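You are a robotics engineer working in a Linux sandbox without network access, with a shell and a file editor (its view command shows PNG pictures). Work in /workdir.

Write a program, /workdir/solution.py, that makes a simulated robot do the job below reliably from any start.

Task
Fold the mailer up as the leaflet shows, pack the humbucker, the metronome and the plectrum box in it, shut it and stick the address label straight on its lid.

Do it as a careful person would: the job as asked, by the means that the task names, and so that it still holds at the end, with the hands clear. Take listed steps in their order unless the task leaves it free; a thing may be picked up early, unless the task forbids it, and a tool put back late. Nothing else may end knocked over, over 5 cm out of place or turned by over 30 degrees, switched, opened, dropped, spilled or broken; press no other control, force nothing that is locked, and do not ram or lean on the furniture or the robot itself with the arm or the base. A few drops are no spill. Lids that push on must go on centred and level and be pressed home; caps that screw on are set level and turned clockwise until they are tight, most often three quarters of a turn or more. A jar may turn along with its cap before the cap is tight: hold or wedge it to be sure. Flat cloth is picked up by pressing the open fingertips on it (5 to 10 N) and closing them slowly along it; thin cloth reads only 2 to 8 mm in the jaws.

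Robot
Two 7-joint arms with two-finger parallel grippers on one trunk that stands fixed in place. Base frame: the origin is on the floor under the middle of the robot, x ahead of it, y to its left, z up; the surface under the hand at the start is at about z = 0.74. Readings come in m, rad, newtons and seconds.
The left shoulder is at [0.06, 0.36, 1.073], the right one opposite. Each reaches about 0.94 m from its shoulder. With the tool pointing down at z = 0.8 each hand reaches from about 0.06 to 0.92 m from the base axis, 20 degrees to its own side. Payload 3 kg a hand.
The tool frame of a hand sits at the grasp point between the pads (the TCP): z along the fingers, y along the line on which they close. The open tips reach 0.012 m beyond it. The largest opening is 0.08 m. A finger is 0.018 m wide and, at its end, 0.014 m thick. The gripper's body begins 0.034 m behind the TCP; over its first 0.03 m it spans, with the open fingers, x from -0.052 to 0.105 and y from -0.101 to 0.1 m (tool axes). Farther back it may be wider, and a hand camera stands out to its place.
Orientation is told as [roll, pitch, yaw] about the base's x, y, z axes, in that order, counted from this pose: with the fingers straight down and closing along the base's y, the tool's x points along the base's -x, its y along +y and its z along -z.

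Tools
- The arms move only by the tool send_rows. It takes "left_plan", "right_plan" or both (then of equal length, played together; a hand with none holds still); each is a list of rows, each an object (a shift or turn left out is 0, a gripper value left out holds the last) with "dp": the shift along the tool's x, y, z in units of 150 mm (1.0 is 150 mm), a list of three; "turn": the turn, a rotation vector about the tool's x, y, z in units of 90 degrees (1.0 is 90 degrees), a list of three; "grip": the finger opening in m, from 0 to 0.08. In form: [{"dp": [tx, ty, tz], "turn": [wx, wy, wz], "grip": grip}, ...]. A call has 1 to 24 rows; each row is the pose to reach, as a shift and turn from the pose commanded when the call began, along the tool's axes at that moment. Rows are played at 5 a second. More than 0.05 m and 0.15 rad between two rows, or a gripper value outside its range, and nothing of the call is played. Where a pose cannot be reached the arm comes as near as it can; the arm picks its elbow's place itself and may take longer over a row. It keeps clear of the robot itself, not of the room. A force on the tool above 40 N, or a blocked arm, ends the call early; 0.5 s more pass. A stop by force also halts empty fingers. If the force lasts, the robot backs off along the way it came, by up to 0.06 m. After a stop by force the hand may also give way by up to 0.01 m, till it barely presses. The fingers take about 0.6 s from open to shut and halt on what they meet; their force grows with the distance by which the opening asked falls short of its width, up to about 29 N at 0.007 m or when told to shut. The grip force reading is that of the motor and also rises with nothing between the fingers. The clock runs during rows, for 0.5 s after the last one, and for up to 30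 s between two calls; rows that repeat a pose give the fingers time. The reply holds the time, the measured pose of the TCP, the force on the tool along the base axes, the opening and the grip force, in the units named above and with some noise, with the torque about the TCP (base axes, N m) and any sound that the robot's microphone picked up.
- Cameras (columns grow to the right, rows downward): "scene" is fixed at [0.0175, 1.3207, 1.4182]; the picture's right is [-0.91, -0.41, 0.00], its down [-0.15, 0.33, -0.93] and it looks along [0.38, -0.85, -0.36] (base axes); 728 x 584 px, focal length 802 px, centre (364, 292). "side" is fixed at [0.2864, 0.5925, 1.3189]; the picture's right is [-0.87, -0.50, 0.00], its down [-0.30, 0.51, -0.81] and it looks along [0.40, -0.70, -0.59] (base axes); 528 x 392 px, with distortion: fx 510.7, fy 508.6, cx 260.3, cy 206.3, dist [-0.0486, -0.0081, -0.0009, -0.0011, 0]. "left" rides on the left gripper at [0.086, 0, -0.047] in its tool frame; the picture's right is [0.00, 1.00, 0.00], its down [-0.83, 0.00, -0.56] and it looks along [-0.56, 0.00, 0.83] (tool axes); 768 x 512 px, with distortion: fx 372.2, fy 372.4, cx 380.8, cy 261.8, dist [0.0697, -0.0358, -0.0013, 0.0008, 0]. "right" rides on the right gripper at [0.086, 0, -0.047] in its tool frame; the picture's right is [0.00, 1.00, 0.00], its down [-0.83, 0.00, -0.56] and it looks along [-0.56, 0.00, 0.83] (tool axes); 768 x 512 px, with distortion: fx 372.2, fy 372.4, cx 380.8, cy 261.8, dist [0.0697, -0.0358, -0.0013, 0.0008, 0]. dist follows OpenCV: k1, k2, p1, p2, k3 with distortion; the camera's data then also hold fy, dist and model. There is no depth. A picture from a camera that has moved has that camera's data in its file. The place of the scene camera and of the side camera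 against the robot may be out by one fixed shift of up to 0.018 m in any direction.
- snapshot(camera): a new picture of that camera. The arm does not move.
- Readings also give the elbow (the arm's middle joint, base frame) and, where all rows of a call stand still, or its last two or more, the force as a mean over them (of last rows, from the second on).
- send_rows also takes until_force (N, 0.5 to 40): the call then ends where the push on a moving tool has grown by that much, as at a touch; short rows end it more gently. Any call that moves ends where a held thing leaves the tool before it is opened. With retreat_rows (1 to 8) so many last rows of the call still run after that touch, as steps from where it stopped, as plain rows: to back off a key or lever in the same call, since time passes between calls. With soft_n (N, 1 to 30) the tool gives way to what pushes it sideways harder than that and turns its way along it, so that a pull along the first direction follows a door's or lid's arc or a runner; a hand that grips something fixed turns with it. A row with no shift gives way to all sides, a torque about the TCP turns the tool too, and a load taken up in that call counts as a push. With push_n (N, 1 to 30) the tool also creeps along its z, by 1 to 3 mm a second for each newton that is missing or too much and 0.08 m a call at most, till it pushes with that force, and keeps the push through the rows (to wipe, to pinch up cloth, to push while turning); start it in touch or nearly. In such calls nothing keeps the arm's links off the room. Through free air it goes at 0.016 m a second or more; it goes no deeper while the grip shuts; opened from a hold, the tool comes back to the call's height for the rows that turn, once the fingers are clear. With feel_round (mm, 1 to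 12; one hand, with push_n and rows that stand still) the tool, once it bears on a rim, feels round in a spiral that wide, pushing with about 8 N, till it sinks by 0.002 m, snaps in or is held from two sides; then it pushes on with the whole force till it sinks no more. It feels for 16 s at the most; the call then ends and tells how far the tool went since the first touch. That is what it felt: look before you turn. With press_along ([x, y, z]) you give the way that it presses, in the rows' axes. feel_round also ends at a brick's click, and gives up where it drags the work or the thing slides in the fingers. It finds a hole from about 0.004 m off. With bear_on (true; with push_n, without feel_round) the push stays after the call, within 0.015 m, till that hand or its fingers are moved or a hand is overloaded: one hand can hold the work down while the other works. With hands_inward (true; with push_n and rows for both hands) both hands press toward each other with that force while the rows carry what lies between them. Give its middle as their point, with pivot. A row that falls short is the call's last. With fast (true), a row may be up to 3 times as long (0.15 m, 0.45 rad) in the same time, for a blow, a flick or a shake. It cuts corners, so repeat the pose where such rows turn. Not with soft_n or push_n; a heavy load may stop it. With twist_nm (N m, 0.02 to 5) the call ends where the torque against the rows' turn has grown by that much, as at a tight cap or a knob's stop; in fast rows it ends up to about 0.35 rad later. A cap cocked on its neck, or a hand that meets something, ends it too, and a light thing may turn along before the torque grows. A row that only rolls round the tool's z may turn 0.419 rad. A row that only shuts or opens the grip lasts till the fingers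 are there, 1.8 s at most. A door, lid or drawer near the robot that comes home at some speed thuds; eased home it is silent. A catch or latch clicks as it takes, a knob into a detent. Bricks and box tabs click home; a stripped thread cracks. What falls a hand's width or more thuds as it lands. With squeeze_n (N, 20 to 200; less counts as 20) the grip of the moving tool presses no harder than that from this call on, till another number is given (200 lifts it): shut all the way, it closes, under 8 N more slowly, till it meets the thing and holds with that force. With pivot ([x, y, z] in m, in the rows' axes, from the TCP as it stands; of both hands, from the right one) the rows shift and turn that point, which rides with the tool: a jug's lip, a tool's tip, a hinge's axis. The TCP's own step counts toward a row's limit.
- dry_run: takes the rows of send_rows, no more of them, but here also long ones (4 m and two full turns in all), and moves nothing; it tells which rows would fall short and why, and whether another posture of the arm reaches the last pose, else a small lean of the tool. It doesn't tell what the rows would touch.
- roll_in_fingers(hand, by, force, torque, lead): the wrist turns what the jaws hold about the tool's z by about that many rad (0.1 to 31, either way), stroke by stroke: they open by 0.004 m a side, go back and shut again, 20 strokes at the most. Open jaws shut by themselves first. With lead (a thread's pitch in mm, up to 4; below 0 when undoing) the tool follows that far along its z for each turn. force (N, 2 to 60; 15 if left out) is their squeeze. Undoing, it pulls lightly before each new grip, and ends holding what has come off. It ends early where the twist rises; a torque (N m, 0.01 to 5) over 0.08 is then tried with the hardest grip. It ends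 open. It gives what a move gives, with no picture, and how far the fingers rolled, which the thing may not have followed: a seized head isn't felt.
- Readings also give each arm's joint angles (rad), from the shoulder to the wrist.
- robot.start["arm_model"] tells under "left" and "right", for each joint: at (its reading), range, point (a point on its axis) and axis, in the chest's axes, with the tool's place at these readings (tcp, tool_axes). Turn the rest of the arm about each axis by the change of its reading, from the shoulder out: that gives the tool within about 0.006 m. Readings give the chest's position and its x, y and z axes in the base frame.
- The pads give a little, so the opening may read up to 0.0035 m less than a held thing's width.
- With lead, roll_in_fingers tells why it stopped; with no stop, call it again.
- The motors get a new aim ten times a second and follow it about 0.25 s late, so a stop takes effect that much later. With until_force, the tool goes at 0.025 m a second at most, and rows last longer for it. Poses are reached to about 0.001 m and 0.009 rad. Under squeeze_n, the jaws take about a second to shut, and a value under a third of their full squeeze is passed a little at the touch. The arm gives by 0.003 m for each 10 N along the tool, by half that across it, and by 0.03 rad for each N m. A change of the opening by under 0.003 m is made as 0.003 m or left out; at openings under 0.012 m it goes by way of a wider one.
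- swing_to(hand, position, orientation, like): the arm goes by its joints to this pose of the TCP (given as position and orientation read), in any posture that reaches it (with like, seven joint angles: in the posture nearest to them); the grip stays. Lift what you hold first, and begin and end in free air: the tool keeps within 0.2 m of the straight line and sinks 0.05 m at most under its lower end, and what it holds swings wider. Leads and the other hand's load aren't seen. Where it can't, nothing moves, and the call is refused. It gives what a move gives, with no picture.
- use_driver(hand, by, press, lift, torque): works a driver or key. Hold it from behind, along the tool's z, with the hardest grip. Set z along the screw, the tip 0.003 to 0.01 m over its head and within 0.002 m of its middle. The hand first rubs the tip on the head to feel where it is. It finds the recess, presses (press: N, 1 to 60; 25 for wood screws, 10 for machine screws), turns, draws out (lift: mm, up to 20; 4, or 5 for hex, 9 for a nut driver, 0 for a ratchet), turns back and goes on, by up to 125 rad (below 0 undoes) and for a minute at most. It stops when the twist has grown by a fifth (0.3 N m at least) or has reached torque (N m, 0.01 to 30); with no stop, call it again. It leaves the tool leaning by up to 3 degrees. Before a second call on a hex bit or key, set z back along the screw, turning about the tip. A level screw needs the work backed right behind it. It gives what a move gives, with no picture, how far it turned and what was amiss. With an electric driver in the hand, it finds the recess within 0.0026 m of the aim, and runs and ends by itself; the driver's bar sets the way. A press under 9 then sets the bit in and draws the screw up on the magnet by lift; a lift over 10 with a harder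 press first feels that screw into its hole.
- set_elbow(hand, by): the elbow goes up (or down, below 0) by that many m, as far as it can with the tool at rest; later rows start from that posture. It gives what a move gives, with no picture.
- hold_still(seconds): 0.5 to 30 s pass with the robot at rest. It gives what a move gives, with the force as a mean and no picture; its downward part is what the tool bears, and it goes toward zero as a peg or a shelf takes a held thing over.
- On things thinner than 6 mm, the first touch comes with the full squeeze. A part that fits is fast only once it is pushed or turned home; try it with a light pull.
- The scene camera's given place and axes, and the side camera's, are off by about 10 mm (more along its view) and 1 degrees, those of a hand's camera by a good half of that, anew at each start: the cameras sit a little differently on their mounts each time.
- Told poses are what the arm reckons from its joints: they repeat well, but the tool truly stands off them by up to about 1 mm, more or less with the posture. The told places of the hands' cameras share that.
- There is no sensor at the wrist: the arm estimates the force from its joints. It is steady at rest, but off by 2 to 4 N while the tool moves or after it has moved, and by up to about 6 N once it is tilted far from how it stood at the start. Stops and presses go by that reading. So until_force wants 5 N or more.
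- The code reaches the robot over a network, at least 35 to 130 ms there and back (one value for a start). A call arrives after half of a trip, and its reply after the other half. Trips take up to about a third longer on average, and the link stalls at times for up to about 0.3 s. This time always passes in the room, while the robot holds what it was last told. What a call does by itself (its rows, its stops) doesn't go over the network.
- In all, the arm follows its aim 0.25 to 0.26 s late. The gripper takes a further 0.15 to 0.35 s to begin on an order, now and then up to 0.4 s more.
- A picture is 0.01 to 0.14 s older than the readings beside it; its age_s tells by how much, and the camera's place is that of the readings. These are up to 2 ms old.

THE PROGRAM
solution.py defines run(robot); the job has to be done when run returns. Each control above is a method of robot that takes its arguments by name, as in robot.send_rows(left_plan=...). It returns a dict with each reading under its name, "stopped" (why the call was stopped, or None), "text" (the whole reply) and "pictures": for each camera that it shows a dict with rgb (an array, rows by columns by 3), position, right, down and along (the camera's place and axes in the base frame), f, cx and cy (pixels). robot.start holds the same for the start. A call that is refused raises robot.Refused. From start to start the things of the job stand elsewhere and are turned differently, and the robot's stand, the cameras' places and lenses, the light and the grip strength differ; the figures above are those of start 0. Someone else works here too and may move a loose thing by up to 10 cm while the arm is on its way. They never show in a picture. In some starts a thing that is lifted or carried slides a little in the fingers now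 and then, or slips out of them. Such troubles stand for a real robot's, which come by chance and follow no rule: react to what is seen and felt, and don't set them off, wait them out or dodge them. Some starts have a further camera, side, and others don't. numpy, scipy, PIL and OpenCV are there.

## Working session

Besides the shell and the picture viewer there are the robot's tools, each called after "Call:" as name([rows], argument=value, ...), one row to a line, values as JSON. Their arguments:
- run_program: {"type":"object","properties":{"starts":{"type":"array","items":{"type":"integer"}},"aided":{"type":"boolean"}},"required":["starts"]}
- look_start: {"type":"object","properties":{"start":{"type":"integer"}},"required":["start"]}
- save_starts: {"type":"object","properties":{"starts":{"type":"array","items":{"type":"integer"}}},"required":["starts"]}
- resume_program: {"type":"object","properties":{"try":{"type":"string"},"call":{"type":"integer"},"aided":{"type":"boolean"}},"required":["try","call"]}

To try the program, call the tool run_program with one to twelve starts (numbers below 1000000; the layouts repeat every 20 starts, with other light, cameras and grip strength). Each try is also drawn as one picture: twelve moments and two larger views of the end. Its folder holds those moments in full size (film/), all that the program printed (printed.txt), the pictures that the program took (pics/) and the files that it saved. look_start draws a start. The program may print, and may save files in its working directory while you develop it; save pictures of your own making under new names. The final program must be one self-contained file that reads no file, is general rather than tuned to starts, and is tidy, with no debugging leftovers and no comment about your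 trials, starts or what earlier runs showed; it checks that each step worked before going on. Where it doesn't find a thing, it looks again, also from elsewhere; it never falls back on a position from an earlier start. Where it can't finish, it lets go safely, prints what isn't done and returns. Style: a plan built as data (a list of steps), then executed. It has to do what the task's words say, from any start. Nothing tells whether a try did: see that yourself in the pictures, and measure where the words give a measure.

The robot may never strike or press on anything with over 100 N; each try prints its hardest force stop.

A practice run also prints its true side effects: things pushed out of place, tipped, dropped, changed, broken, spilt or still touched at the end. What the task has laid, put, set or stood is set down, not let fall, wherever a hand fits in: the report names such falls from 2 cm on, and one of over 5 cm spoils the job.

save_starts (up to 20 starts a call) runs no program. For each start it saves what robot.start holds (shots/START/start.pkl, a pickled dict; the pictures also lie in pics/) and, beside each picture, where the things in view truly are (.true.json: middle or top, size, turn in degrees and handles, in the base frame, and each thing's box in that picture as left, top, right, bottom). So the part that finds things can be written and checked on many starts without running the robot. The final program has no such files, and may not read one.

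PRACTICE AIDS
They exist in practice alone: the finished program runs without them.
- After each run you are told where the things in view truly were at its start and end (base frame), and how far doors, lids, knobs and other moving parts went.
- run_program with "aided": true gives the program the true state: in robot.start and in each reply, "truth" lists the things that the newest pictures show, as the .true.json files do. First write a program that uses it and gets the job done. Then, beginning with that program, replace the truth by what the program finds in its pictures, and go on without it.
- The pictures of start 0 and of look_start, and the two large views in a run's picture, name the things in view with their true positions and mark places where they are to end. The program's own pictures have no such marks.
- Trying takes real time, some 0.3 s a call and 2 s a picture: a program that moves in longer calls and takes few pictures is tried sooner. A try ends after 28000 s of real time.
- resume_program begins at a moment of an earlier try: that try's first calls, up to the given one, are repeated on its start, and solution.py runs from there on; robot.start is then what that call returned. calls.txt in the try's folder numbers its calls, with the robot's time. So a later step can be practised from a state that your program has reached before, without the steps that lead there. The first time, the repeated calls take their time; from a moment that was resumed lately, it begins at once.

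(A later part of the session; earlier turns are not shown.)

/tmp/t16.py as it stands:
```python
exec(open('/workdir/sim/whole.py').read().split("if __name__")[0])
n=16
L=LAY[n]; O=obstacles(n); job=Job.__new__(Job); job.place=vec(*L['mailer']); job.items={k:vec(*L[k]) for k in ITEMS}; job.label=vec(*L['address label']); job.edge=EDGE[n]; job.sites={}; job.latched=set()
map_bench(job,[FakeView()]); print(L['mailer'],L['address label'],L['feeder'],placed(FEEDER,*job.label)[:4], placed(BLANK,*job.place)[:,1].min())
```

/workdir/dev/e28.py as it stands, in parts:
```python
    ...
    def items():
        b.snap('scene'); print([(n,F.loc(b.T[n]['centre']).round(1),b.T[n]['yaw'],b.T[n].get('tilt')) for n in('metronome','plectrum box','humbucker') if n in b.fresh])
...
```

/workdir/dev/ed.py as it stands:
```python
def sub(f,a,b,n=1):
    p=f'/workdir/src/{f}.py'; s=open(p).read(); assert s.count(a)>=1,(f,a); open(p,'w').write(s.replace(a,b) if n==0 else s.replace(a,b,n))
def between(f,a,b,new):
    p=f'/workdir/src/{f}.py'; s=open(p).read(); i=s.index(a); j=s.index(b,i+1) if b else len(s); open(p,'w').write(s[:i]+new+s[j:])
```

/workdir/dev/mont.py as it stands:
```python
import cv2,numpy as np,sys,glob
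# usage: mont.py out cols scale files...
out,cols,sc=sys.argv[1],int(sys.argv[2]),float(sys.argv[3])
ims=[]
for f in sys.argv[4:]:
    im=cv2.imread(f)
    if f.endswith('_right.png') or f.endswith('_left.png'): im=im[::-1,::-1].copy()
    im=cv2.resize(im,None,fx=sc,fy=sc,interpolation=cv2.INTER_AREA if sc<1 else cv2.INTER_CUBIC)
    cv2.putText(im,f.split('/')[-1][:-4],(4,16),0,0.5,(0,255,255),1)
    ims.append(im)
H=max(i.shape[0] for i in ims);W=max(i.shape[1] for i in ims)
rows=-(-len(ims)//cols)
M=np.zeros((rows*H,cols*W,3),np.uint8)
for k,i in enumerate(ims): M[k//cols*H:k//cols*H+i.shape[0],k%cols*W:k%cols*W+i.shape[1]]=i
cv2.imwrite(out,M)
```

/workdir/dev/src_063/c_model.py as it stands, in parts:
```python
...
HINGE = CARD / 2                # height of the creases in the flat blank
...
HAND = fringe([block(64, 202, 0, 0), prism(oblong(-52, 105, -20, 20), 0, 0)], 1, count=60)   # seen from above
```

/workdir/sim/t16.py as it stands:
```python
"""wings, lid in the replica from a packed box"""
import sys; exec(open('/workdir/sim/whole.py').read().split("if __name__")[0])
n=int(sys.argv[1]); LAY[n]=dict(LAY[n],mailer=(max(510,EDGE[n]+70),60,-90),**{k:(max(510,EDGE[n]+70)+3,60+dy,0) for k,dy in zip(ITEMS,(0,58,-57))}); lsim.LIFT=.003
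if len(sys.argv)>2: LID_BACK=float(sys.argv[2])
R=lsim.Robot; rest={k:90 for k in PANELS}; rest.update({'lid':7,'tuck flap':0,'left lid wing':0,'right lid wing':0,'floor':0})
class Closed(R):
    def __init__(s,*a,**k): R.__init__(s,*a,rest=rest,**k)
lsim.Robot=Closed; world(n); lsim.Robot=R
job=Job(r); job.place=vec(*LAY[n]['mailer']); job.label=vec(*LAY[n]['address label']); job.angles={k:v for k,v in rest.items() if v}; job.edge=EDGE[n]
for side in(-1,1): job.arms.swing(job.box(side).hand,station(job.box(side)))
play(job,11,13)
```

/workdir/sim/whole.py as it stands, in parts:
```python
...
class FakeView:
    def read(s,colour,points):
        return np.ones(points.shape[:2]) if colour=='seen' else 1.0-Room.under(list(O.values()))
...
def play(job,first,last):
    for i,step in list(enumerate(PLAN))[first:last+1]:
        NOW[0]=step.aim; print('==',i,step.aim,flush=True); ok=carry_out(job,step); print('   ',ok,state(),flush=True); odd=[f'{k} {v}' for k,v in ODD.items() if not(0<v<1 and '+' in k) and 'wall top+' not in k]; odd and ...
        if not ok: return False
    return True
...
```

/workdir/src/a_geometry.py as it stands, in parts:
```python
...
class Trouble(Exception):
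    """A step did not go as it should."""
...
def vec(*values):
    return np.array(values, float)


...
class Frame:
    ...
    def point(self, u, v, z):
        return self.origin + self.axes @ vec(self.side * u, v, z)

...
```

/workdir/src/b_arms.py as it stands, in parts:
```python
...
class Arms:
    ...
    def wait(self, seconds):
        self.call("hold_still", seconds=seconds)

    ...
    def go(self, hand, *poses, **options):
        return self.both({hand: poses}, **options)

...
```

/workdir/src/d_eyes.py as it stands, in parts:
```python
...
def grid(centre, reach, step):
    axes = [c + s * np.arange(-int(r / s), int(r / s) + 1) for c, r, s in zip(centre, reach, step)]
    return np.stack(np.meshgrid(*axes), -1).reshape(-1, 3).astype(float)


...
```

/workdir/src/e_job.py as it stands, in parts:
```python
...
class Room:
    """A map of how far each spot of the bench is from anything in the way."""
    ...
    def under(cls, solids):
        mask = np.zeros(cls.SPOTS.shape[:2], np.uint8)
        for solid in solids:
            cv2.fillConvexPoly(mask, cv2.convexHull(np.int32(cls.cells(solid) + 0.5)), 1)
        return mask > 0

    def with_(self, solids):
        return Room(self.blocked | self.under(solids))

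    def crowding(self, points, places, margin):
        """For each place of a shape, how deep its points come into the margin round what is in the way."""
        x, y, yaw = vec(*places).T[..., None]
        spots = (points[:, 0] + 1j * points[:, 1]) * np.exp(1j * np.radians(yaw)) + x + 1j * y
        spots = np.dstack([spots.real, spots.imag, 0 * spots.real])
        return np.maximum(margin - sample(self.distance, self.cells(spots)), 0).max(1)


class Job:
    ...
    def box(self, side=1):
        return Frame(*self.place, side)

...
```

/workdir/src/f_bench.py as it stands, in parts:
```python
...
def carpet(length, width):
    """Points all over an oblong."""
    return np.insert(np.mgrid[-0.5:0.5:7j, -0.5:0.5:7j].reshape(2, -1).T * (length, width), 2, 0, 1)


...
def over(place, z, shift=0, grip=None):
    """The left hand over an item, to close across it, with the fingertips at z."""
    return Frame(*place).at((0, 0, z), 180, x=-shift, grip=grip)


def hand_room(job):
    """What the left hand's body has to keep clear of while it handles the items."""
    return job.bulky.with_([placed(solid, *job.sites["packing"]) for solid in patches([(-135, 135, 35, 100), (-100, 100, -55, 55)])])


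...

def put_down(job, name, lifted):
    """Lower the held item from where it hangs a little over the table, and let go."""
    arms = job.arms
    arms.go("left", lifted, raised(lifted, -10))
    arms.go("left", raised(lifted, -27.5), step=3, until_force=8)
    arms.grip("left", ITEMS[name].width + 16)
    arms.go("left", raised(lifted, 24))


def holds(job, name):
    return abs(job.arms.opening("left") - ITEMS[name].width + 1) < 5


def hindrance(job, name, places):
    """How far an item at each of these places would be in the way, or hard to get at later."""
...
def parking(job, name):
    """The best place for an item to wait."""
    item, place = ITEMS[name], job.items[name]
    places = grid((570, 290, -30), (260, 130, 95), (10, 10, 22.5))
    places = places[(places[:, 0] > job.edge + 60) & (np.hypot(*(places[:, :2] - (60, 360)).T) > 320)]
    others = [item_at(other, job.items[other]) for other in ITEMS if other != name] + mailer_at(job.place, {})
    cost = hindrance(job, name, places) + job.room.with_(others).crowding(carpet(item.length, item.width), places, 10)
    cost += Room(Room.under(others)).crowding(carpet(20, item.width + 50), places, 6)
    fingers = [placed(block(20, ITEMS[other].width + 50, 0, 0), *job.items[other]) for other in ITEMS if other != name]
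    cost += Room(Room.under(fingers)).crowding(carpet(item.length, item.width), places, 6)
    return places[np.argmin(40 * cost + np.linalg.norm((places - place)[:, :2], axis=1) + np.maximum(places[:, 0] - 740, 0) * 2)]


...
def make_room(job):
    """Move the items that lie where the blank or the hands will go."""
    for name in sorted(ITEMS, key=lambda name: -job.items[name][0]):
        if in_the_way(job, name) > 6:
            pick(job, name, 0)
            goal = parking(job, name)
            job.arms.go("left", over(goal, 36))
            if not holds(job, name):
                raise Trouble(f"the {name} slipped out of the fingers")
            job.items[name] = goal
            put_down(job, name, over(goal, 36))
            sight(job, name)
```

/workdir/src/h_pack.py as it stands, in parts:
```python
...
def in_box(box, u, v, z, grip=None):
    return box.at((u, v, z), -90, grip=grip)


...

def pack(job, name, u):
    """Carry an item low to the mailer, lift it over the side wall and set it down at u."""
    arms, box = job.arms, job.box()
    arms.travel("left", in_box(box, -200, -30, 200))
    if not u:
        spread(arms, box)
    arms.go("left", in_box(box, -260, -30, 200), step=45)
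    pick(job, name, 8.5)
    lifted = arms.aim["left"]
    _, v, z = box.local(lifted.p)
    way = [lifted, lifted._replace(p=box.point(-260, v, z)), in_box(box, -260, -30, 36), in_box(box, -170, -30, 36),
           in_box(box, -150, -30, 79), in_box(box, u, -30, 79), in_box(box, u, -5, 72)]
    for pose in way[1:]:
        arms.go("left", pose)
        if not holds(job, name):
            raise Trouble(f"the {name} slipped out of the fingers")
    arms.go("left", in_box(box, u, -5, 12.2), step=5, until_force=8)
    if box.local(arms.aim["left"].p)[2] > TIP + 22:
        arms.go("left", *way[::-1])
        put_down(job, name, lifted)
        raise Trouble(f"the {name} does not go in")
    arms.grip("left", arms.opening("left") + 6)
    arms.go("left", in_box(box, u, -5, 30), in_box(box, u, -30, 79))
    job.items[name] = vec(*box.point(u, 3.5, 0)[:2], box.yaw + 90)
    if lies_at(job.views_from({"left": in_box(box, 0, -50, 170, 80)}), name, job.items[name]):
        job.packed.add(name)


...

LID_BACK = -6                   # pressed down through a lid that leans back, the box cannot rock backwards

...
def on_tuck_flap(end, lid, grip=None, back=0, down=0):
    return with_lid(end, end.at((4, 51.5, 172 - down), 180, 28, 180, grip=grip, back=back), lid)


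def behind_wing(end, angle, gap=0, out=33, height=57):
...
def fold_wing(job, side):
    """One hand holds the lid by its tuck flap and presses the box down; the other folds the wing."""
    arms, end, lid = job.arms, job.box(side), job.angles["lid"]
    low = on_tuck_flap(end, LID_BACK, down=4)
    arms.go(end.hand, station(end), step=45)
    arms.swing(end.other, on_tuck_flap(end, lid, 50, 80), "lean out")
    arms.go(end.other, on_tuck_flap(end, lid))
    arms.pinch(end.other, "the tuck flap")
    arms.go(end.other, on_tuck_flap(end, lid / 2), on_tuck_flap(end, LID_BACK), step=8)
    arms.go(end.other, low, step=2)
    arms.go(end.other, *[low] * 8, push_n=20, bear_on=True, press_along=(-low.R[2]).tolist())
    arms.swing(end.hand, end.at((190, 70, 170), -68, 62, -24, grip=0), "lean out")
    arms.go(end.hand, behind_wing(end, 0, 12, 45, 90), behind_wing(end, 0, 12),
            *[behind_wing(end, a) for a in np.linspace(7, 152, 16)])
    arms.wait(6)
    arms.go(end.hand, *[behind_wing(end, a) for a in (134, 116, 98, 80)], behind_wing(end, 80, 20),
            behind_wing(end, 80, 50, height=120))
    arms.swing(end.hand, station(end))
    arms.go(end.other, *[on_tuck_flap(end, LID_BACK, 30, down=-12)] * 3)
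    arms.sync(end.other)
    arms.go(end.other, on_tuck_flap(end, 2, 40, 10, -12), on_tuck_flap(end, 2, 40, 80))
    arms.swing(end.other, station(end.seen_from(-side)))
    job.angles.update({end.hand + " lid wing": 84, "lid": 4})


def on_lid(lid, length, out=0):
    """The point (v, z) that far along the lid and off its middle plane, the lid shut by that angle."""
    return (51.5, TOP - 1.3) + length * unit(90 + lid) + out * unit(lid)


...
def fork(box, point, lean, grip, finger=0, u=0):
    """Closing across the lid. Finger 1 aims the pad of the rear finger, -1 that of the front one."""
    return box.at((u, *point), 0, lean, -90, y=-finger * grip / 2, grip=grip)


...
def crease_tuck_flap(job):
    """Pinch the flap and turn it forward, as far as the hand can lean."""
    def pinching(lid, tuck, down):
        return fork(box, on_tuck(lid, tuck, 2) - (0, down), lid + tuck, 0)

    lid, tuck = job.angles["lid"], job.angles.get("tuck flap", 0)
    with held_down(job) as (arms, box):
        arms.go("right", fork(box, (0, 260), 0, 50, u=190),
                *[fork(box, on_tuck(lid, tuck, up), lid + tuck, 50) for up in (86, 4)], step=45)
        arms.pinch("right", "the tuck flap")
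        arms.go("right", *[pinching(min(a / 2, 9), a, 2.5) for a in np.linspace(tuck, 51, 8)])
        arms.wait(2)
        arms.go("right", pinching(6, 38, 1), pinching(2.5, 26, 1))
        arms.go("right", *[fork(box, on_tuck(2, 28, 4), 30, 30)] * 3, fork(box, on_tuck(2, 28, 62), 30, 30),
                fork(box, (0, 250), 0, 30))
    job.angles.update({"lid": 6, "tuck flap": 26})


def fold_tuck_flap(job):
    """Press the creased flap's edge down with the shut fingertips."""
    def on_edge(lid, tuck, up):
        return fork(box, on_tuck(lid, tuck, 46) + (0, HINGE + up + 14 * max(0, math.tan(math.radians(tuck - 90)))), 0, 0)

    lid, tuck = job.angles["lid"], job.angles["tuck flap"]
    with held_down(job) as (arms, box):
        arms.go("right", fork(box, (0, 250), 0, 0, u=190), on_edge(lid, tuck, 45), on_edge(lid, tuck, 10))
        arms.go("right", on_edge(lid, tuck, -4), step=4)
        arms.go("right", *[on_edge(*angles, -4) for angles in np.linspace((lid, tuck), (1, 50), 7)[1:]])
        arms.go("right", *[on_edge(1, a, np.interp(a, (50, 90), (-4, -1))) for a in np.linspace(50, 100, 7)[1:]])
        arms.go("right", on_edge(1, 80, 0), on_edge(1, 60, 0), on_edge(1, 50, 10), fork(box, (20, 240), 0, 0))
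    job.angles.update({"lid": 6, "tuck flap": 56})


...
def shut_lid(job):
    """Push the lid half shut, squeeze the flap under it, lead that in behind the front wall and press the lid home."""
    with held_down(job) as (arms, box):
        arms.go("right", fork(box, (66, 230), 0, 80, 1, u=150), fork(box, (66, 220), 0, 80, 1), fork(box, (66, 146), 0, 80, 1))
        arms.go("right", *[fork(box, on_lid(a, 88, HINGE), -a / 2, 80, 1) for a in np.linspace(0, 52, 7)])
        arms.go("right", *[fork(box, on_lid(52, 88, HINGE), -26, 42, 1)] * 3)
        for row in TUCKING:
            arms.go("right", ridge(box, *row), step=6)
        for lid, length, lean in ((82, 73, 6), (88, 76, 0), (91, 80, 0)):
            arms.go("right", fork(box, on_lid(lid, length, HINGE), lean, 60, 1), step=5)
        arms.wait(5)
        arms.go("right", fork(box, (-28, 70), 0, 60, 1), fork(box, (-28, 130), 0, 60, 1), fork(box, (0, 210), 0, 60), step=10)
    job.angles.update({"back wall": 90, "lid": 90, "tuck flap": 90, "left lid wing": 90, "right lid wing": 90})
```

```bash
cd /workdir; cut -c1-200 runs/050_start1/printed.txt | head -70; echo; cut -c1-200 runs/049_start1/printed.txt | grep -n -i -E "wing|lid|tuck" | tail -40
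```

```text
[569.2] lid 50: BW=92 FW=90 LIW=85 LLW=91 LOW=90 LWT=95 L=50 RFE=89 RLW=88 RWT=87 TF=47 | [0.535, 0.082, 0.741] -90.0 t0 | FL [-0.7, -0.4, 21.6] FR [0.1, 0.0, 2.3]
    right [0.4871, 0.0814, 0.8787] [26.  -0.4 89.9] cmd err [-0.2  0.4  0.8] w 0.0798 q [0.775, 0.627, -0.07, 1.644, 0.358, 1.246, -1.038]
[571.7] lid 52 56: BW=91 FW=90 LIW=85 LLW=91 LOW=90 LWT=95 L=50 RFE=89 RLW=88 RWT=87 TF=57 | [0.534, 0.082, 0.741] -90.0 t0 | FL [0.2, -1.2, 20.7] FR [-2.6, -0.4, 1.8]
[573.1] lid 52 80: BW=91 FW=90 LIW=85 LLW=91 LOW=90 LWT=95 L=50 RIW=92 RLW=88 RWT=87 TF=80 | [0.534, 0.082, 0.741] -90.0 t0 | FL [-0.5, -0.3, 21.4] FR [-3.1, -3.5, 3.5]
[574.0] lid 53 100: BW=91 FW=90 LIW=85 LLW=91 LOW=90 LWT=95 L=52 RIW=92 RLW=88 RWT=87 TF=97 | [0.535, 0.082, 0.741] -90.0 t0 | FL [-1.0, 0.4, 22.0] FR [-4.9, -2.4, 4.7]
[575.5] lid 55 118: BW=91 FW=90 LIW=85 LLW=91 LOW=90 LWT=95 L=54 RIW=92 RLW=88 RWT=87 TF=115 | [0.535, 0.082, 0.741] -90.0 t0 | FL [-0.3, -0.4, 21.1] FR [-5.1, -0.6, 4.4]
[577.1] lid 60 118: BW=91 FW=90 LIW=85 LLW=91 LOW=90 LWT=95 L=56 RIW=92 RLW=88 RWT=87 TF=116 | [0.535, 0.082, 0.741] -90.0 t0 | FL [-0.1, -0.3, 21.4] FR [-3.4, -1.3, 3.6]
[578.0] lid 66 117: BW=91 FW=90 LIW=85 LLW=92 LOW=90 LWT=95 L=61 RIW=92 RLW=88 RWT=87 TF=116 | [0.535, 0.082, 0.741] -90.0 t0 | FL [0.9, -0.9, 20.2] FR [-3.3, -1.4, 5.3]
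[578.9] lid 70 115: BW=91 FW=90 LIW=85 LLW=93 LOW=90 LWT=95 L=65 RFE=89 RLW=88 RWT=87 TF=114 | [0.535, 0.082, 0.741] -90.0 t0 | FL [0.1, -0.9, 20.7] FR [-0.6, 1.3, 1.4]
   >> ['stopped in row 1 (right hand): the held thing left the tool; the commanded pose is now the measured one']
[581.2] lid 73 110: BW=91 FW=90 LIW=84 LLW=97 LOW=89 LWT=95 L=71 RFE=89 RLW=88 RWT=87 TF=112 | [0.535, 0.082, 0.741] -90.0 t0 | FL [-0.6, -3.1, 30.8] FR [-4.7, -0.6, 3.6]
   >> ['stopped in row 1 (right hand): the held thing left the tool; the commanded pose is now the measured one']
[583.8] lid 77 100: BW=91 FW=90 LIW=85 LLW=88 LOW=90 LWT=95 L=76 RFE=89 RLW=88 RWT=87 TF=100 | [0.537, 0.082, 0.741] -90.0 t0 | FL [0.4, 0.5, 14.9] FR [-0.5, -1.7, 1.0]
[584.5] lid 80 85: BW=91 FW=90 LIW=85 LLW=88 LOW=90 LWT=95 L=78 RFE=89 RLW=88 RWT=87 TF=99 | [0.537, 0.082, 0.741] -90.0 t0 | FL [0.7, 0.4, 14.3] FR [1.3, -2.6, 2.1]
    right [0.4956, 0.081, 0.8146] [-18.3   0.   90. ] cmd err [-0.1  0.   0.4] w 0.0349 q [1.196, 0.599, -0.38, 2.093, -0.127, 0.286, -0.553]
[586.1] lid 82: BW=91 FW=90 LIW=85 LLW=88 LOW=90 LWT=95 L=82 RFE=89 RLW=88 RWT=87 TF=97 | [0.537, 0.082, 0.741] -90.0 t0 | FL [0.5, 0.1, 14.9] FR [-1.6, -2.4, -0.3]
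[587.1] lid 88: FW=89 LIW=85 LLW=88 LOW=90 LWT=95 L=86 RFE=89 RIW=92 RLW=89 RWT=87 TF=94 | [0.537, 0.082, 0.741] -90.0 t0 | FL [0.6, -0.6, 15.6] FR [1.0, 1.2, 3.5]
[588.0] lid 91: FW=89 LIW=85 LLW=88 LOW=90 LWT=95 L=89 RFE=89 RIW=92 RLW=89 RWT=87 TF=91 | [0.537, 0.082, 0.741] -90.0 t0 | FL [0.4, -0.3, 14.5] FR [1.4, -0.3, 2.5]
[593.5] held shut: FW=89 LIW=85 LLW=88 LOW=90 LWT=95 L=89 RFE=89 RIW=92 RLW=89 RWT=87 TF=91 | [0.537, 0.082, 0.741] -90.0 t0 | FL [0.4, -0.2, 14.6] FR [1.3, -0.6, 2.2]
[599.2] let go: BW=91 FW=89 LIW=85 LLW=88 LOW=90 LWT=95 L=89 RFE=89 RLW=89 RWT=87 TF=91 | [0.537, 0.083, 0.741] -90.0 t0 | FL [0.3, 0.0, 14.6] FR [-1.0, -0.3, -0.1]
[601.9] end: FW=89 LIW=85 LLW=88 LOW=90 LWT=95 L=89 RFE=89 RIW=92 RLW=89 RWT=87 TF=91 | [0.537, 0.083, 0.741] -90.0 t0 | FL [-0.9, -0.7, -0.3] FR [0.3, -1.3, -0.1]


                                                                                                                                                                                                        

6:[448.2] tuck pinched: BW=90 FW=90 LOW=90 LWT=90 RBE=89 RIW=92 RLW=7 RWT=87 | [0.535, 0.079, 0.741] -90.0 t0 | FL [-0.9, 0.0, 0.2] FR [0.2, -0.2, -0.7]
10:[459.2] wing 30: BW=90 FW=90 LLW=30 LOW=90 LWT=90 RBE=89 RIW=92 RLW=7 RWT=87 TF=2 | [0.535, 0.079, 0.741] -90.0 t0 | FL [2.2, 0.3, 0.4] FR [-1.5, -1.3, 24.5]
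11:[460.5] wing 60: BW=90 FW=90 LLW=60 LOW=90 LWT=90 RBE=89 RIW=92 RLW=7 RWT=87 TF=2 | [0.535, 0.079, 0.741] -90.0 t0 | FL [1.6, 4.1, 0.4] FR [-1.1, -0.9, 24.3]
12:[461.8] wing 100: BW=90 FW=90 LLW=101 LOW=90 LWT=90 RBE=89 RIW=92 RLW=7 RWT=87 TF=2 | [0.535, 0.079, 0.742] -90.0 t0 | FL [-1.5, 4.6, 0.4] FR [-0.2, -0.6, 23.9]
13:[463.2] wing 152: BW=90 FW=90 LLW=151 LOW=90 LWT=90 L=-2 RBE=89 RIW=92 RLW=7 RWT=87 TF=2 | [0.535, 0.078, 0.742] -90.0 t0 | FL [-3.0, 4.0, 0.1] FR [1.0, 0.0, 23.7]
14:[469.7] wing top: BW=90 FW=90 LLW=151 LOW=90 LWT=90 L=-2 RBE=89 RIW=92 RLW=7 RWT=87 TF=2 | [0.535, 0.078, 0.742] -90.0 t0 | FL [-2.9, 3.0, -0.2] FR [1.0, -1.0, 23.5]
16:[471.8] wing: BW=90 FW=90 LLW=88 LOW=90 LWT=90 L=-2 RBE=89 RIW=92 RLW=7 RWT=87 TF=2 | [0.535, 0.078, 0.741] -90.0 t0 | FL [-1.3, -0.4, 0.8] FR [1.1, -1.1, 23.7]
19:[483.7] wing done: BW=90 LLW=88 LOW=90 LWT=90 RFE=89 RIW=92 RLW=7 ROW=90 RWT=87 | [0.535, 0.078, 0.741] -90.0 t0 | FL [-0.8, 1.3, -0.4] FR [-0.6, -0.5, 0.7]
22:[493.0] tuck pinched: BW=90 FW=90 LLW=88 LWT=90 RFE=89 RIW=92 RLW=7 ROW=90 RWT=87 | [0.535, 0.078, 0.741] -90.0 t0 | FL [-0.7, -0.7, 1.2] FR [-0.6, -0.7, 0.4]
26:[504.7] wing 30: BW=90 FW=90 LLW=88 LWT=90 L=-2 RFE=89 RIW=92 RLW=30 ROW=90 RWT=87 TF=2 | [0.536, 0.078, 0.741] -90.0 t0 | FL [-2.8, 1.5, 24.1] FR [2.0, -0.1, 1.5]
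27:[506.1] wing 60: BW=90 FW=90 LLW=88 LWT=90 L=-2 RFE=89 RIW=92 RLW=61 ROW=90 RWT=87 TF=2 | [0.536, 0.078, 0.741] -90.0 t0 | FL [-2.4, 1.1, 24.3] FR [1.2, -2.9, 2.0]
28:[507.4] wing 100: BW=90 FW=90 LLW=88 LWT=90 L=-2 RFE=89 RIW=92 RLW=100 ROW=90 RWT=87 TF=2 | [0.536, 0.078, 0.742] -90.0 t0 | FL [-1.8, 1.1, 23.7] FR [0.3, -3.7, 0.5]
29:[508.8] wing 152: BW=90 FW=90 LLW=88 LWT=90 L=-2 RFE=89 RIW=92 RLW=147 ROW=90 RWT=87 TF=2 | [0.536, 0.078, 0.742] -90.0 t0 | FL [-0.7, 0.7, 23.2] FR [-4.0, -4.4, 0.1]
30:[515.3] wing top: BW=90 FW=90 LLW=88 LWT=90 L=-2 RFE=89 RIW=92 RLW=147 ROW=90 RWT=87 TF=2 | [0.536, 0.078, 0.742] -90.0 t0 | FL [-0.7, 1.2, 23.1] FR [-3.9, -4.2, -0.4]
32:[517.4] wing: BW=90 FW=90 LLW=88 LWT=90 L=-2 RFE=89 RIW=92 RLW=86 ROW=90 RWT=87 TF=2 | [0.536, 0.078, 0.742] -90.0 t0 | FL [-1.4, 1.3, 23.5] FR [-2.5, -2.8, 0.5]
35:[529.4] wing done: BW=90 LLW=88 LOW=90 LWT=90 RFE=89 RIW=92 RLW=86 ROW=90 RWT=87 | [0.535, 0.081, 0.741] -90.0 t0 | FL [1.1, -0.9, 1.0] FR [-0.9, -1.4, 0.5]
41:[549.3] tuck pinched: BW=90 FW=90 LLW=88 LOW=90 LWT=95 RIW=92 RLW=86 ROW=90 RWT=87 | [0.535, 0.081, 0.741] -90.0 t0 | FL [-0.4, 0.2, 23.0] FR [-1.2, -1.3, -0.3]
43:[555.4] tuck turned: BW=90 FW=90 LLW=88 LOW=90 LWT=95 L=8 RIW=92 RLW=86 ROW=90 RWT=87 TF=52 | [0.535, 0.081, 0.741] -90.0 t0 | FL [-0.9, 0.2, 23.3] FR [-3.5, -2.7, 9.7]
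45:[558.8] tuck free: BW=90 FW=90 LLW=89 LOW=90 LWT=95 RFE=89 RIW=92 RLW=86 RWT=87 TF=26 | [0.535, 0.081, 0.741] -90.0 t0 | FL [-0.4, 0.4, 21.9] FR [-1.4, -0.9, 0.2]
48:[563.8] tuck 50: BW=90 FW=90 LLW=89 LOW=90 LWT=95 RIW=92 RLW=86 ROW=90 RWT=87 TF=51 | [0.535, 0.081, 0.741] -90.0 t0 | FL [-0.2, 0.5, 21.7] FR [-1.4, -1.6, 7.1]
49:[565.5] tuck 100: BW=90 FW=90 LLW=89 LOW=90 LWT=95 RIW=92 RLW=86 ROW=90 RWT=87 TF=97 | [0.535, 0.081, 0.741] -90.0 t0 | FL [-0.1, 0.5, 21.3] FR [-0.8, -2.1, 5.9]
50:[567.3] tuck half: BW=90 FW=90 LLW=89 LOW=90 LWT=95 RIW=92 RLW=86 ROW=90 RWT=87 TF=47 | [0.535, 0.081, 0.741] -90.0 t0 | FL [-0.7, 1.1, 21.7] FR [-1.2, 0.1, 0.5]
51:[569.2] lid 50: BW=92 FW=90 LLW=89 LOW=90 LWT=95 L=45 RFE=89 RIW=92 RLW=87 RWT=87 TF=47 | [0.535, 0.082, 0.741] -90.0 t0 | FL [-1.2, -0.9, 20.7] FR [4.1, 0.6, 4.7]
53:[571.1] lid 50 56: BW=86 FW=90 LLW=89 LOW=90 LWT=95 L=49 RFE=89 RIW=92 RLW=87 RWT=87 TF=41 | [0.535, 0.082, 0.741] -90.0 t0 | FL [-0.6, -0.3, 22.0] FR [-12.6, -8.4, 16.9]
54:[572.0] lid 51 80: BW=85 FW=90 LLW=90 LOW=90 LWT=95 L=51 RFE=89 RIW=92 RLW=87 RWT=87 TF=51 | [0.538, 0.084, 0.741] -90.0 t0 | FL [3.0, 1.4, 21.3] FR [-17.6, -9.5, 22.1]
55:[572.9] lid 52 100: BW=85 FW=90 LLW=92 LOW=90 LWT=95 L=49 RFE=89 RIW=92 RLW=87 RWT=87 TF=68 | [0.539, 0.084, 0.741] -90.0 t0 | FL [1.8, 1.9, 22.6] FR [-14.0, -9.6, 23.7]
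56:[574.0] lid 54 118: BW=85 FW=90 LLW=92 LOW=90 LWT=95 L=47 RFE=89 RIW=92 RLW=87 RWT=87 TF=83 | [0.539, 0.084, 0.741] -90.0 t0 | FL [1.7, 1.9, 22.1] FR [-8.9, -4.5, 21.3]
57:[574.9] lid 60 118: BW=85 FW=90 LLW=93 LOW=90 LWT=95 L=52 RFE=89 RIW=92 RLW=87 RWT=87 TF=85 | [0.539, 0.084, 0.741] -90.0 t0 | FL [0.9, 1.6, 22.6] FR [-11.3, -7.6, 24.1]
58:[576.0] lid 66 117: BW=85 FW=90 LLW=93 LOW=90 LWT=95 L=59 RFE=89 RIW=92 RLW=88 RWT=87 TF=83 | [0.539, 0.084, 0.741] -90.0 t0 | FL [1.5, -0.1, 20.8] FR [-10.4, -6.9, 20.4]
59:[576.9] lid 70 115: BW=85 FW=90 LLW=91 LOW=90 LWT=95 L=63 RFE=89 RIW=92 RLW=88 RWT=87 TF=82 | [0.539, 0.084, 0.741] -90.0 t0 | FL [1.0, 0.8, 21.6] FR [-11.7, -4.2, 17.4]
60:[578.2] lid 73 110: BW=85 FW=90 LLW=89 LOW=90 LWT=95 L=68 RFE=89 RIW=92 RLW=88 RWT=87 TF=72 | [0.54, 0.084, 0.741] -90.0 t0 | FL [0.8, 0.4, 21.9] FR [-12.7, -4.5, 16.7]
61:[579.5] lid 77 100: BW=85 FW=90 LLW=88 LOW=90 LWT=95 L=71 RFE=89 RIW=92 RLW=88 RWT=87 TF=62 | [0.54, 0.084, 0.741] -90.0 t0 | FL [1.8, 0.4, 21.3] FR [-15.8, -5.6, 15.8]
62:[580.7] lid 80 85: BW=85 FW=90 LLW=88 LOW=90 LWT=95 L=76 RFE=89 RIW=92 RLW=88 RWT=87 TF=46 | [0.541, 0.084, 0.741] -89.0 t0 | FL [3.3, 0.2, 20.8] FR [-14.6, -6.4, 14.1]
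64:[582.3] lid 82: BW=86 FW=90 LLW=88 LOW=90 LWT=95 L=83 RFE=89 RIW=92 RLW=88 RWT=87 TF=14 | [0.541, 0.084, 0.741] -89.0 t0 | FL [2.1, 0.9, 22.1] FR [-3.1, -2.1, 10.6]
65:[583.3] lid 88: BW=86 FW=90 LLW=88 LOW=89 LWT=96 L=84 RFE=89 RIW=92 RLW=88 RWT=87 TF=6 | [0.541, 0.084, 0.741] -89.0 t0 | FL [2.7, 0.3, 21.6] FR [-0.4, -4.0, 21.2]
66:[584.2] lid 91: BW=86 FW=90 LLW=88 LOW=89 LWT=96 L=86 RFE=89 RIW=92 RLW=88 RWT=87 TF=4 | [0.541, 0.084, 0.741] -89.0 t0 | FL [1.5, 0.6, 22.6] FR [9.2, -0.5, 20.3]
```

```bash
cd /workdir; python3 dev/mont.py v/a.png 2 1.0 runs/065_start1/pics/481_left.png runs/065_start1/pics/482_right.png runs/065_start1/pics/611_left.png runs/065_start1/pics/612_right.png
```

```text
(no output)
```

View /workdir/v/a.png

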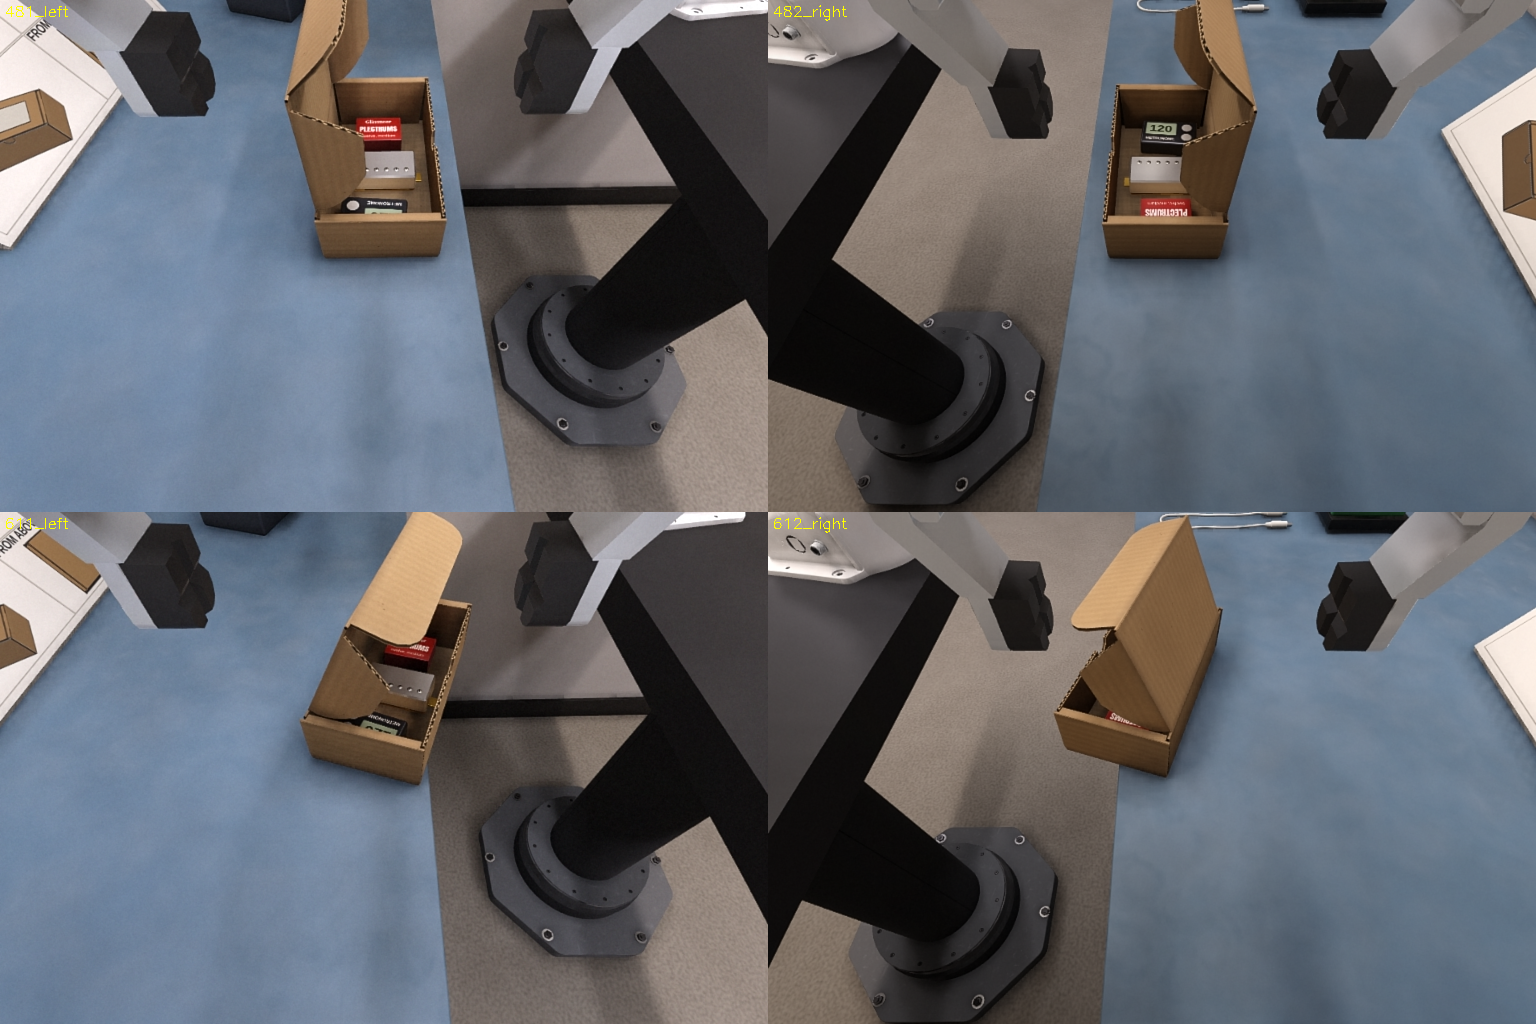

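```bash
cd /workdir; python3 - <<'E'
exec(open('dev/ed.py').read())
sub('h_pack','''def pack(job, name, u):''','''def gather(arms, box):
    """Draw the items on both sides inward with the fingertips on their tops, out of the way of the lid's wings."""
    arms.go("left", in_box(box, 0, -5, 32, 80), in_box(box, 0, -5, 25))
    arms.go("left", in_box(box, 0, -5, 14), step=2, until_force=7)
    arms.go("left", *[arms.aim["left"]._replace(grip=grip) for grip in (*range(76, 47, -4), 48, 48)])
    arms.go("left", in_box(box, 0, -5, 32))


def pack(job, name, u):''')
sub('h_pack','''    arms.go("left", in_box(box, u, -5, 30), in_box(box, u, -30, 79))
''','''    arms.go("left", in_box(box, u, -5, 32))
    if not u:
        gather(arms, box)
    arms.go("left", in_box(box, u, -30, 79))
''')
sub('h_pack','LID_BACK = -6 ','LID_BACK = -4 ')
sub('h_pack','''    arms.go(end.other, on_tuck_flap(end, lid / 2), on_tuck_flap(end, LID_BACK), step=8)
    arms.go(end.other, low, step=2)
''','''    arms.go(end.other, on_tuck_flap(end, lid / 2), on_tuck_flap(end, 2), step=8)
    arms.go(end.other, on_tuck_flap(end, 2, down=4), low, step=2)
''')
sub('h_pack','np.linspace(7, 152, 16)])\n    arms.wait(6)\n    arms.go(end.hand, *[behind_wing(end, a) for a in (134, 116, 98, 80)], behind_wing(end, 80, 20),\n            behind_wing(end, 80, 50, height=120))',
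 'np.linspace(7, 164, 17)])\n    arms.wait(6)\n    arms.go(end.hand, *[behind_wing(end, a) for a in (148, 132, 116, 98, 80)], behind_wing(end, 80, 20),\n            behind_wing(end, 80, 50, height=120))')
sub('h_pack','" lid wing": 84, "lid": 4','" lid wing": 94, "lid": 2')
sub('h_pack','''        arms.go("right", *[fork(box, on_lid(a, 88, HINGE), -a / 2, 80, 1) for a in np.linspace(0, 52, 7)])
''','''        if arms.go("right", *[fork(box, on_lid(a, 88, HINGE), -a / 2, 80, 1) for a in np.linspace(0, 52, 7)], until_force=14):
            raise Trouble("a wing of the lid is caught on the side wall")
''')
sub('h_pack','"lid": 6, "tuck flap": 26','"lid": 3, "tuck flap": 26')
sub('h_pack','"lid": 6, "tuck flap": 56','"lid": 2, "tuck flap": 50')
s=open('sim/t16.py').read().replace('play(job,11,13)','play(job,11,15)'); open('sim/t16.py','w').write(s)
E
(timeout 500 python3 sim/t16.py 15 > /tmp/a.txt 2>&1 &  timeout 550 python3 sim/whole.py 5 > /tmp/b.txt 2>&1; wait); cut -c1-300 /tmp/a.txt /tmp/b.txt
```

```text
== 11 fold the lid's left wing
    True t=34 [509.4  59.8 -89.8] fw90 bw91 l7 lfe90 lbe90 low90 lwt90 liw90 llw89 rfe90 rbe90 row90 rwt90 riw90 | [512.2  59.7   0.3] [511.9 117.7   0.4] [512.6   2.7   0.3]
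    !! watch right:body+tuck flap 12.4
== 12 fold the lid's right wing
    True t=63 [509.   59.8 -90. ] fw90 bw91 l7 lfe90 lbe90 low90 lwt90 liw90 llw89 rfe90 rbe90 row90 rwt90 riw90 rlw89 | [511.7  59.8   0. ] [511.7 117.9   0.1] [511.6   2.8  -0. ]
    !! watch left:body+tuck flap 12.3
== 13 crease the tuck flap
    True t=94 [509.1  59.8 -89.9] fw90 bw91 l7 tf24 lfe90 lbe90 low90 lwt90 liw90 llw89 rfe90 rbe90 row90 rwt90 riw90 rlw89 | [511.8  59.8   0.1] [511.8 117.9   0.1] [511.8   2.9  -0. ]
== 14 fold the tuck flap
    True t=122 [509.2  59.8 -89.9] fw90 bw91 l7 tf46 lfe90 lbe90 low90 lwt90 liw90 llw89 rfe90 rbe90 row90 rwt90 riw90 rlw89 | [511.9  59.9   0.1] [511.9 117.9   0.1] [511.9   3.   -0. ]
== 15 shut the lid
    True t=162 [510.4  59.8 -89.3] fw86 bw91 l89 tf89 lfe90 lbe90 low90 lwt90 liw90 llw89 rfe90 rbe90 row90 rwt90 riw90 rlw89 | [513.1  59.9   0.7] [512.5 117.8   0.7] [513.7   3.1   0.6]
== 0 find the things
    True t=26 [ 435. -168.  -80.]  | [404. 271.  83.] [590. 141. 119.] [439. 181. -26.]
== 1 make room
    True t=67 [ 435. -168.  -80.]  | [380.4 290.  172.3] [700.5 219.8 150.2] [409.6 389.7  -7.6]
    !! put_down leads+left:tip-1 8.5; travel left q4 2.94
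== 2 lay out the blank
    True t=108 [326.7  38.9 -89.6]  | [380.4 290.  172.3] [700.5 219.8 150.2] [409.6 389.7  -7.6]
    !! move left q4 3.02; travel/swing left q4 2.97; move right q4 2.99; travel/swing right q4 2.95
== 3 raise the back wall
    True t=133 [325.   38.9 -89.5] bw26 | [380.4 290.  172.3] [700.5 219.8 150.2] [409.6 389.7  -7.6]
    !! raise_back_wall left q4 2.94
== 4 fold the front wall
    True t=161 [325.9  38.9 -89.1] fw81 bw26 | [380.4 290.  172.3] [700.5 219.8 150.2] [409.6 389.7  -7.6]
    !! fold_front_wall right q4 2.94; fold_front_wall apart 0.174
== 5 fold the back wall
    True t=186 [322.9  38.9 -89.9] fw81 bw81 l10 | [380.4 290.  172.3] [700.5 219.8 150.2] [409.6 389.7  -7.6]
    !! fold_back_wall/swing left q4 3.04; bear left q4 2.98; unbear left q4 3.03; travel left q4 2.94
== 6 fold and lock the left end
    True t=264 [501.8   6.  -89.7] fw85 bw85 l10 lfe89 lbe89 low90 lwt90 liw90 | [380.4 290.  172.3] [700.5 219.8 150.2] [409.6 389.7  -7.6]
    !! take_front_wall/swing elbow y -0.412; take_front_wall/swing right q4 2.97; take_front_wall right q4 2.96; fold_back_ear lid+right:body 1.0; fold_back_ear left q5 2.79; square_up left:box+lid 3.4
== 7 fold and lock the right end
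    True t=323 [510.5  59.6 -90.2] fw85 bw85 l10 lfe89 lbe89 low90 lwt90 liw90 rfe89 rbe89 row90 rwt90 riw90 | [380.4 290.  172.3] [700.5 219.8 150.2] [409.6 389.7  -7.6]
    !! fold_back_ear right inner wall+right:cam 9.6; fold_back_ear right q5 2.79; fold_back_ear apart 0.165
== 8 pack the metronome
Trouble while trying to pack the metronome: left force passed its limit [ 332.1 -409.2   81.6]
Trouble while trying to pack the metronome: left force passed its limit [-2.6 -3.8 40.4]
Trouble while trying to pack the metronome: left force passed its limit [-3.  -4.4 40.5]
    False t=407 [510.5  59.6 -90.2] fw85 bw85 l10 lfe89 lbe89 low90 lwt90 liw90 rfe89 rbe89 row90 rwt90 riw90 | [380.4 290.  172.3] [689.5 306.  146.6] [409.6 389.7  -7.6]
    !! pack left:root1+pedals 416.9; back_off left:root1+pedals 34.7; pick left:tip1+pedals 735.0
{'front': array([325.,  40., -90.]), 'left': array([500.,   5., -90.]), 'right': array([480., 120., -90.]), 'packing': array([510.,  60., -90.])}
```

```bash
cd /workdir; cat sim/plan20.py; python3 - <<'E'
exec(open('dev/ed.py').read())
sub('f_bench','''def put_down(job, name, lifted):''','''def low_way(room, start, goal, shift):
    """Poses that carry an item low from one place to another, by way of the spot that keeps the hand clearest."""
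    def cost(via):
        places = np.vstack([np.linspace(start, via, 10), np.linspace(via, goal, 10)])
        length = np.linalg.norm(np.diff(places[:, :2], axis=0), axis=1).sum()
        return room.crowding(HAND, places + (0, 0, 180), 10).sum() + length / 4

    vias = np.vstack([grid((*(start + goal)[:2] / 2, yaw), (120, 120, 0), (20, 20, 1)) for yaw in (start[2], goal[2])])
    vias = vias[np.hypot(*(vias[:, :2] - (60, 360)).T) > 320]
    return [over(place, 36, shift) for place in (start, min(vias, key=cost), goal)]


def carry(job, name, way):
    for pose in way:
        job.arms.go("left", pose)
        if not holds(job, name):
            raise Trouble(f"the {name} slipped out of the fingers")


def put_down(job, name, lifted):''')
sub('f_bench','''            job.arms.go("left", over(goal, 36))
            if not holds(job, name):
                raise Trouble(f"the {name} slipped out of the fingers")
''','''            carry(job, name, low_way(job.bulky, job.items[name], goal, 0)[1:])
''')
between('h_pack','    lifted = arms.aim["left"]\n','    arms.go("left", in_box(box, u, -5, 12.2)','''    way = low_way(hand_room(job), job.items[name], vec(*box.point(-240, -21.5, 0)[:2], box.yaw + 90), 8.5)
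    way += [in_box(box, -170, -30, 36), in_box(box, -150, -30, 79), in_box(box, u, -30, 79), in_box(box, u, -5, 72)]
    carry(job, name, way[1:])
''')
sub('h_pack','put_down(job, name, lifted)','put_down(job, name, way[0])')
sub('f_bench','''    cost = hindrance(job, name, places) + job.room.with_(others).crowding(carpet(item.length, item.width), places, 10)
    cost += Room(Room.under(others)).crowding(carpet(20, item.width + 50), places, 6)
''','''    room = job.room.with_(others)
    cost = hindrance(job, name, places) + room.crowding(carpet(item.length, item.width), places, 10)
    cost += room.crowding(carpet(20, item.width + 50), places, 3)
''')
E
sed -n '/^def pack/,/^# ---/p' src/h_pack.py
```

```text
"""planning only, for all layouts"""
exec(open('/workdir/sim/whole.py').read().split("if __name__")[0])
ims=[]
for n in (map(int,sys.argv[1:]) if sys.argv[1:] else range(20)):
    t0=time.time(); L=LAY[n]; O=obstacles(n); job=Job.__new__(Job); job.place=vec(*L['mailer']); job.items={k:vec(*L[k]) for k in ITEMS}; job.label=vec(*L['address label']); job.edge=EDGE[n]; job.sites={}; job.latched=set()
    map_bench(job,[FakeView()]); im=np.full(job.room.blocked.shape+(3,),255,np.uint8); im[job.room.blocked]=(160,160,160); im[job.bulky.blocked]=(90,90,90); im[Room.SPOTS[...,0]<job.edge]=(235,215,215)
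    im=cv2.resize(im,None,fx=2,fy=2,interpolation=0)
    def draw(s,c): cv2.polylines(im,[cv2.convexHull(np.int32(Room.cells(s)*2+1))],True,c,1)
    for s in SITES:
        for p in patches(SITES[s].low): draw(placed(p,*job.sites[s]),(200,230,200))
    way=routes(job,job.sites['front'])[0]
    for p in way[::6]: cv2.polylines(im,[np.int32(Room.cells(placed(BLANK,*p))*2+1)],True,(170,220,255),1)
    cv2.polylines(im,[np.int32(Room.cells(placed(BLANK,*job.place))*2+1)],True,(0,110,200),1)
    msg=''
    for name in sorted(ITEMS,key=lambda k:-job.items[k][0]):
        draw(item_at(name,job.items[name]),(200,0,200)); g=grasp(job.bulky,job.items[name]); c=job.bulky.crowding(HAND,[g+(0,0,180)],0)[0]
        if c>0: msg+=f' pick {name[:3]} {c:.0f}'
        if in_the_way(job,name)>6:
            job.items[name]=parking(job,name); cv2.fillConvexPoly(im,cv2.convexHull(np.int32(Room.cells(item_at(name,job.items[name]))*2+1)),(0,0,220)); msg+=f' {name[:3]}>{in_the_way(job,name):.0f}'
    c0=job.room.crowding(BLANK,[job.place],0)[0]; c1=job.room.crowding(BLANK,way,0).max(); legs=0
    for legs in range(1,8):
        corner,headings,way=next_leg(job,job.sites['front'])
        if len(way)<2: legs=-legs; break
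        job.place=way[-1]; msg+=f' {corner}{list(headings.values())}{job.place.round()}'
        if blank_is_laid_out(job): break
    print(n,' '.join(f'{k[0]}{v[0]:.0f},{v[1]:.0f}({job.bulky.crowding(fringe(patches(SITES[k].high),1,count=140),[v],0)[0]:.0f})' for k,v in job.sites.items()),f'| route {c0:.0f} {c1:.0f} legs {legs} |',msg,f'{time.time()-t0:.0f}s')
    im=im[40:410,60:640][::-1,::-1].copy(); cv2.putText(im,str(n),(5,25),0,.9,(0,0,255),2); ims.append(cv2.resize(im,None,fx=.66,fy=.66,interpolation=cv2.INTER_AREA))
ims+=[ims[0]*0]*(-len(ims)%4); cv2.imwrite('/workdir/v/a.png',np.vstack([np.hstack(ims[i:i+4]) for i in range(0,len(ims),4)]))
def pack(job, name, u):
    """Carry an item low to the mailer, lift it over the side wall and set it down at u."""
    arms, box = job.arms, job.box()
    arms.travel("left", in_box(box, -200, -30, 200))
    if not u:
        spread(arms, box)
    arms.go("left", in_box(box, -260, -30, 200), step=45)
    pick(job, name, 8.5)
    way = low_way(hand_room(job), job.items[name], vec(*box.point(-240, -21.5, 0)[:2], box.yaw + 90), 8.5)
    way += [in_box(box, -170, -30, 36), in_box(box, -150, -30, 79), in_box(box, u, -30, 79), in_box(box, u, -5, 72)]
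    carry(job, name, way[1:])
    arms.go("left", in_box(box, u, -5, 12.2), step=5, until_force=8)
    if box.local(arms.aim["left"].p)[2] > TIP + 22:
        arms.go("left", *way[::-1])
        put_down(job, name, way[0])
        raise Trouble(f"the {name} does not go in")
    arms.grip("left", arms.opening("left") + 6)
    arms.go("left", in_box(box, u, -5, 32))
    if not u:
        gather(arms, box)
    arms.go("left", in_box(box, u, -30, 79))
    job.items[name] = vec(*box.point(u, 3.5, 0)[:2], box.yaw + 90)
    if lies_at(job.views_from({"left": in_box(box, 0, -50, 170, 80)}), name, job.items[name]):
        job.packed.add(name)


# ---------------------------------------------------------------- wings, tuck flap and lid
```

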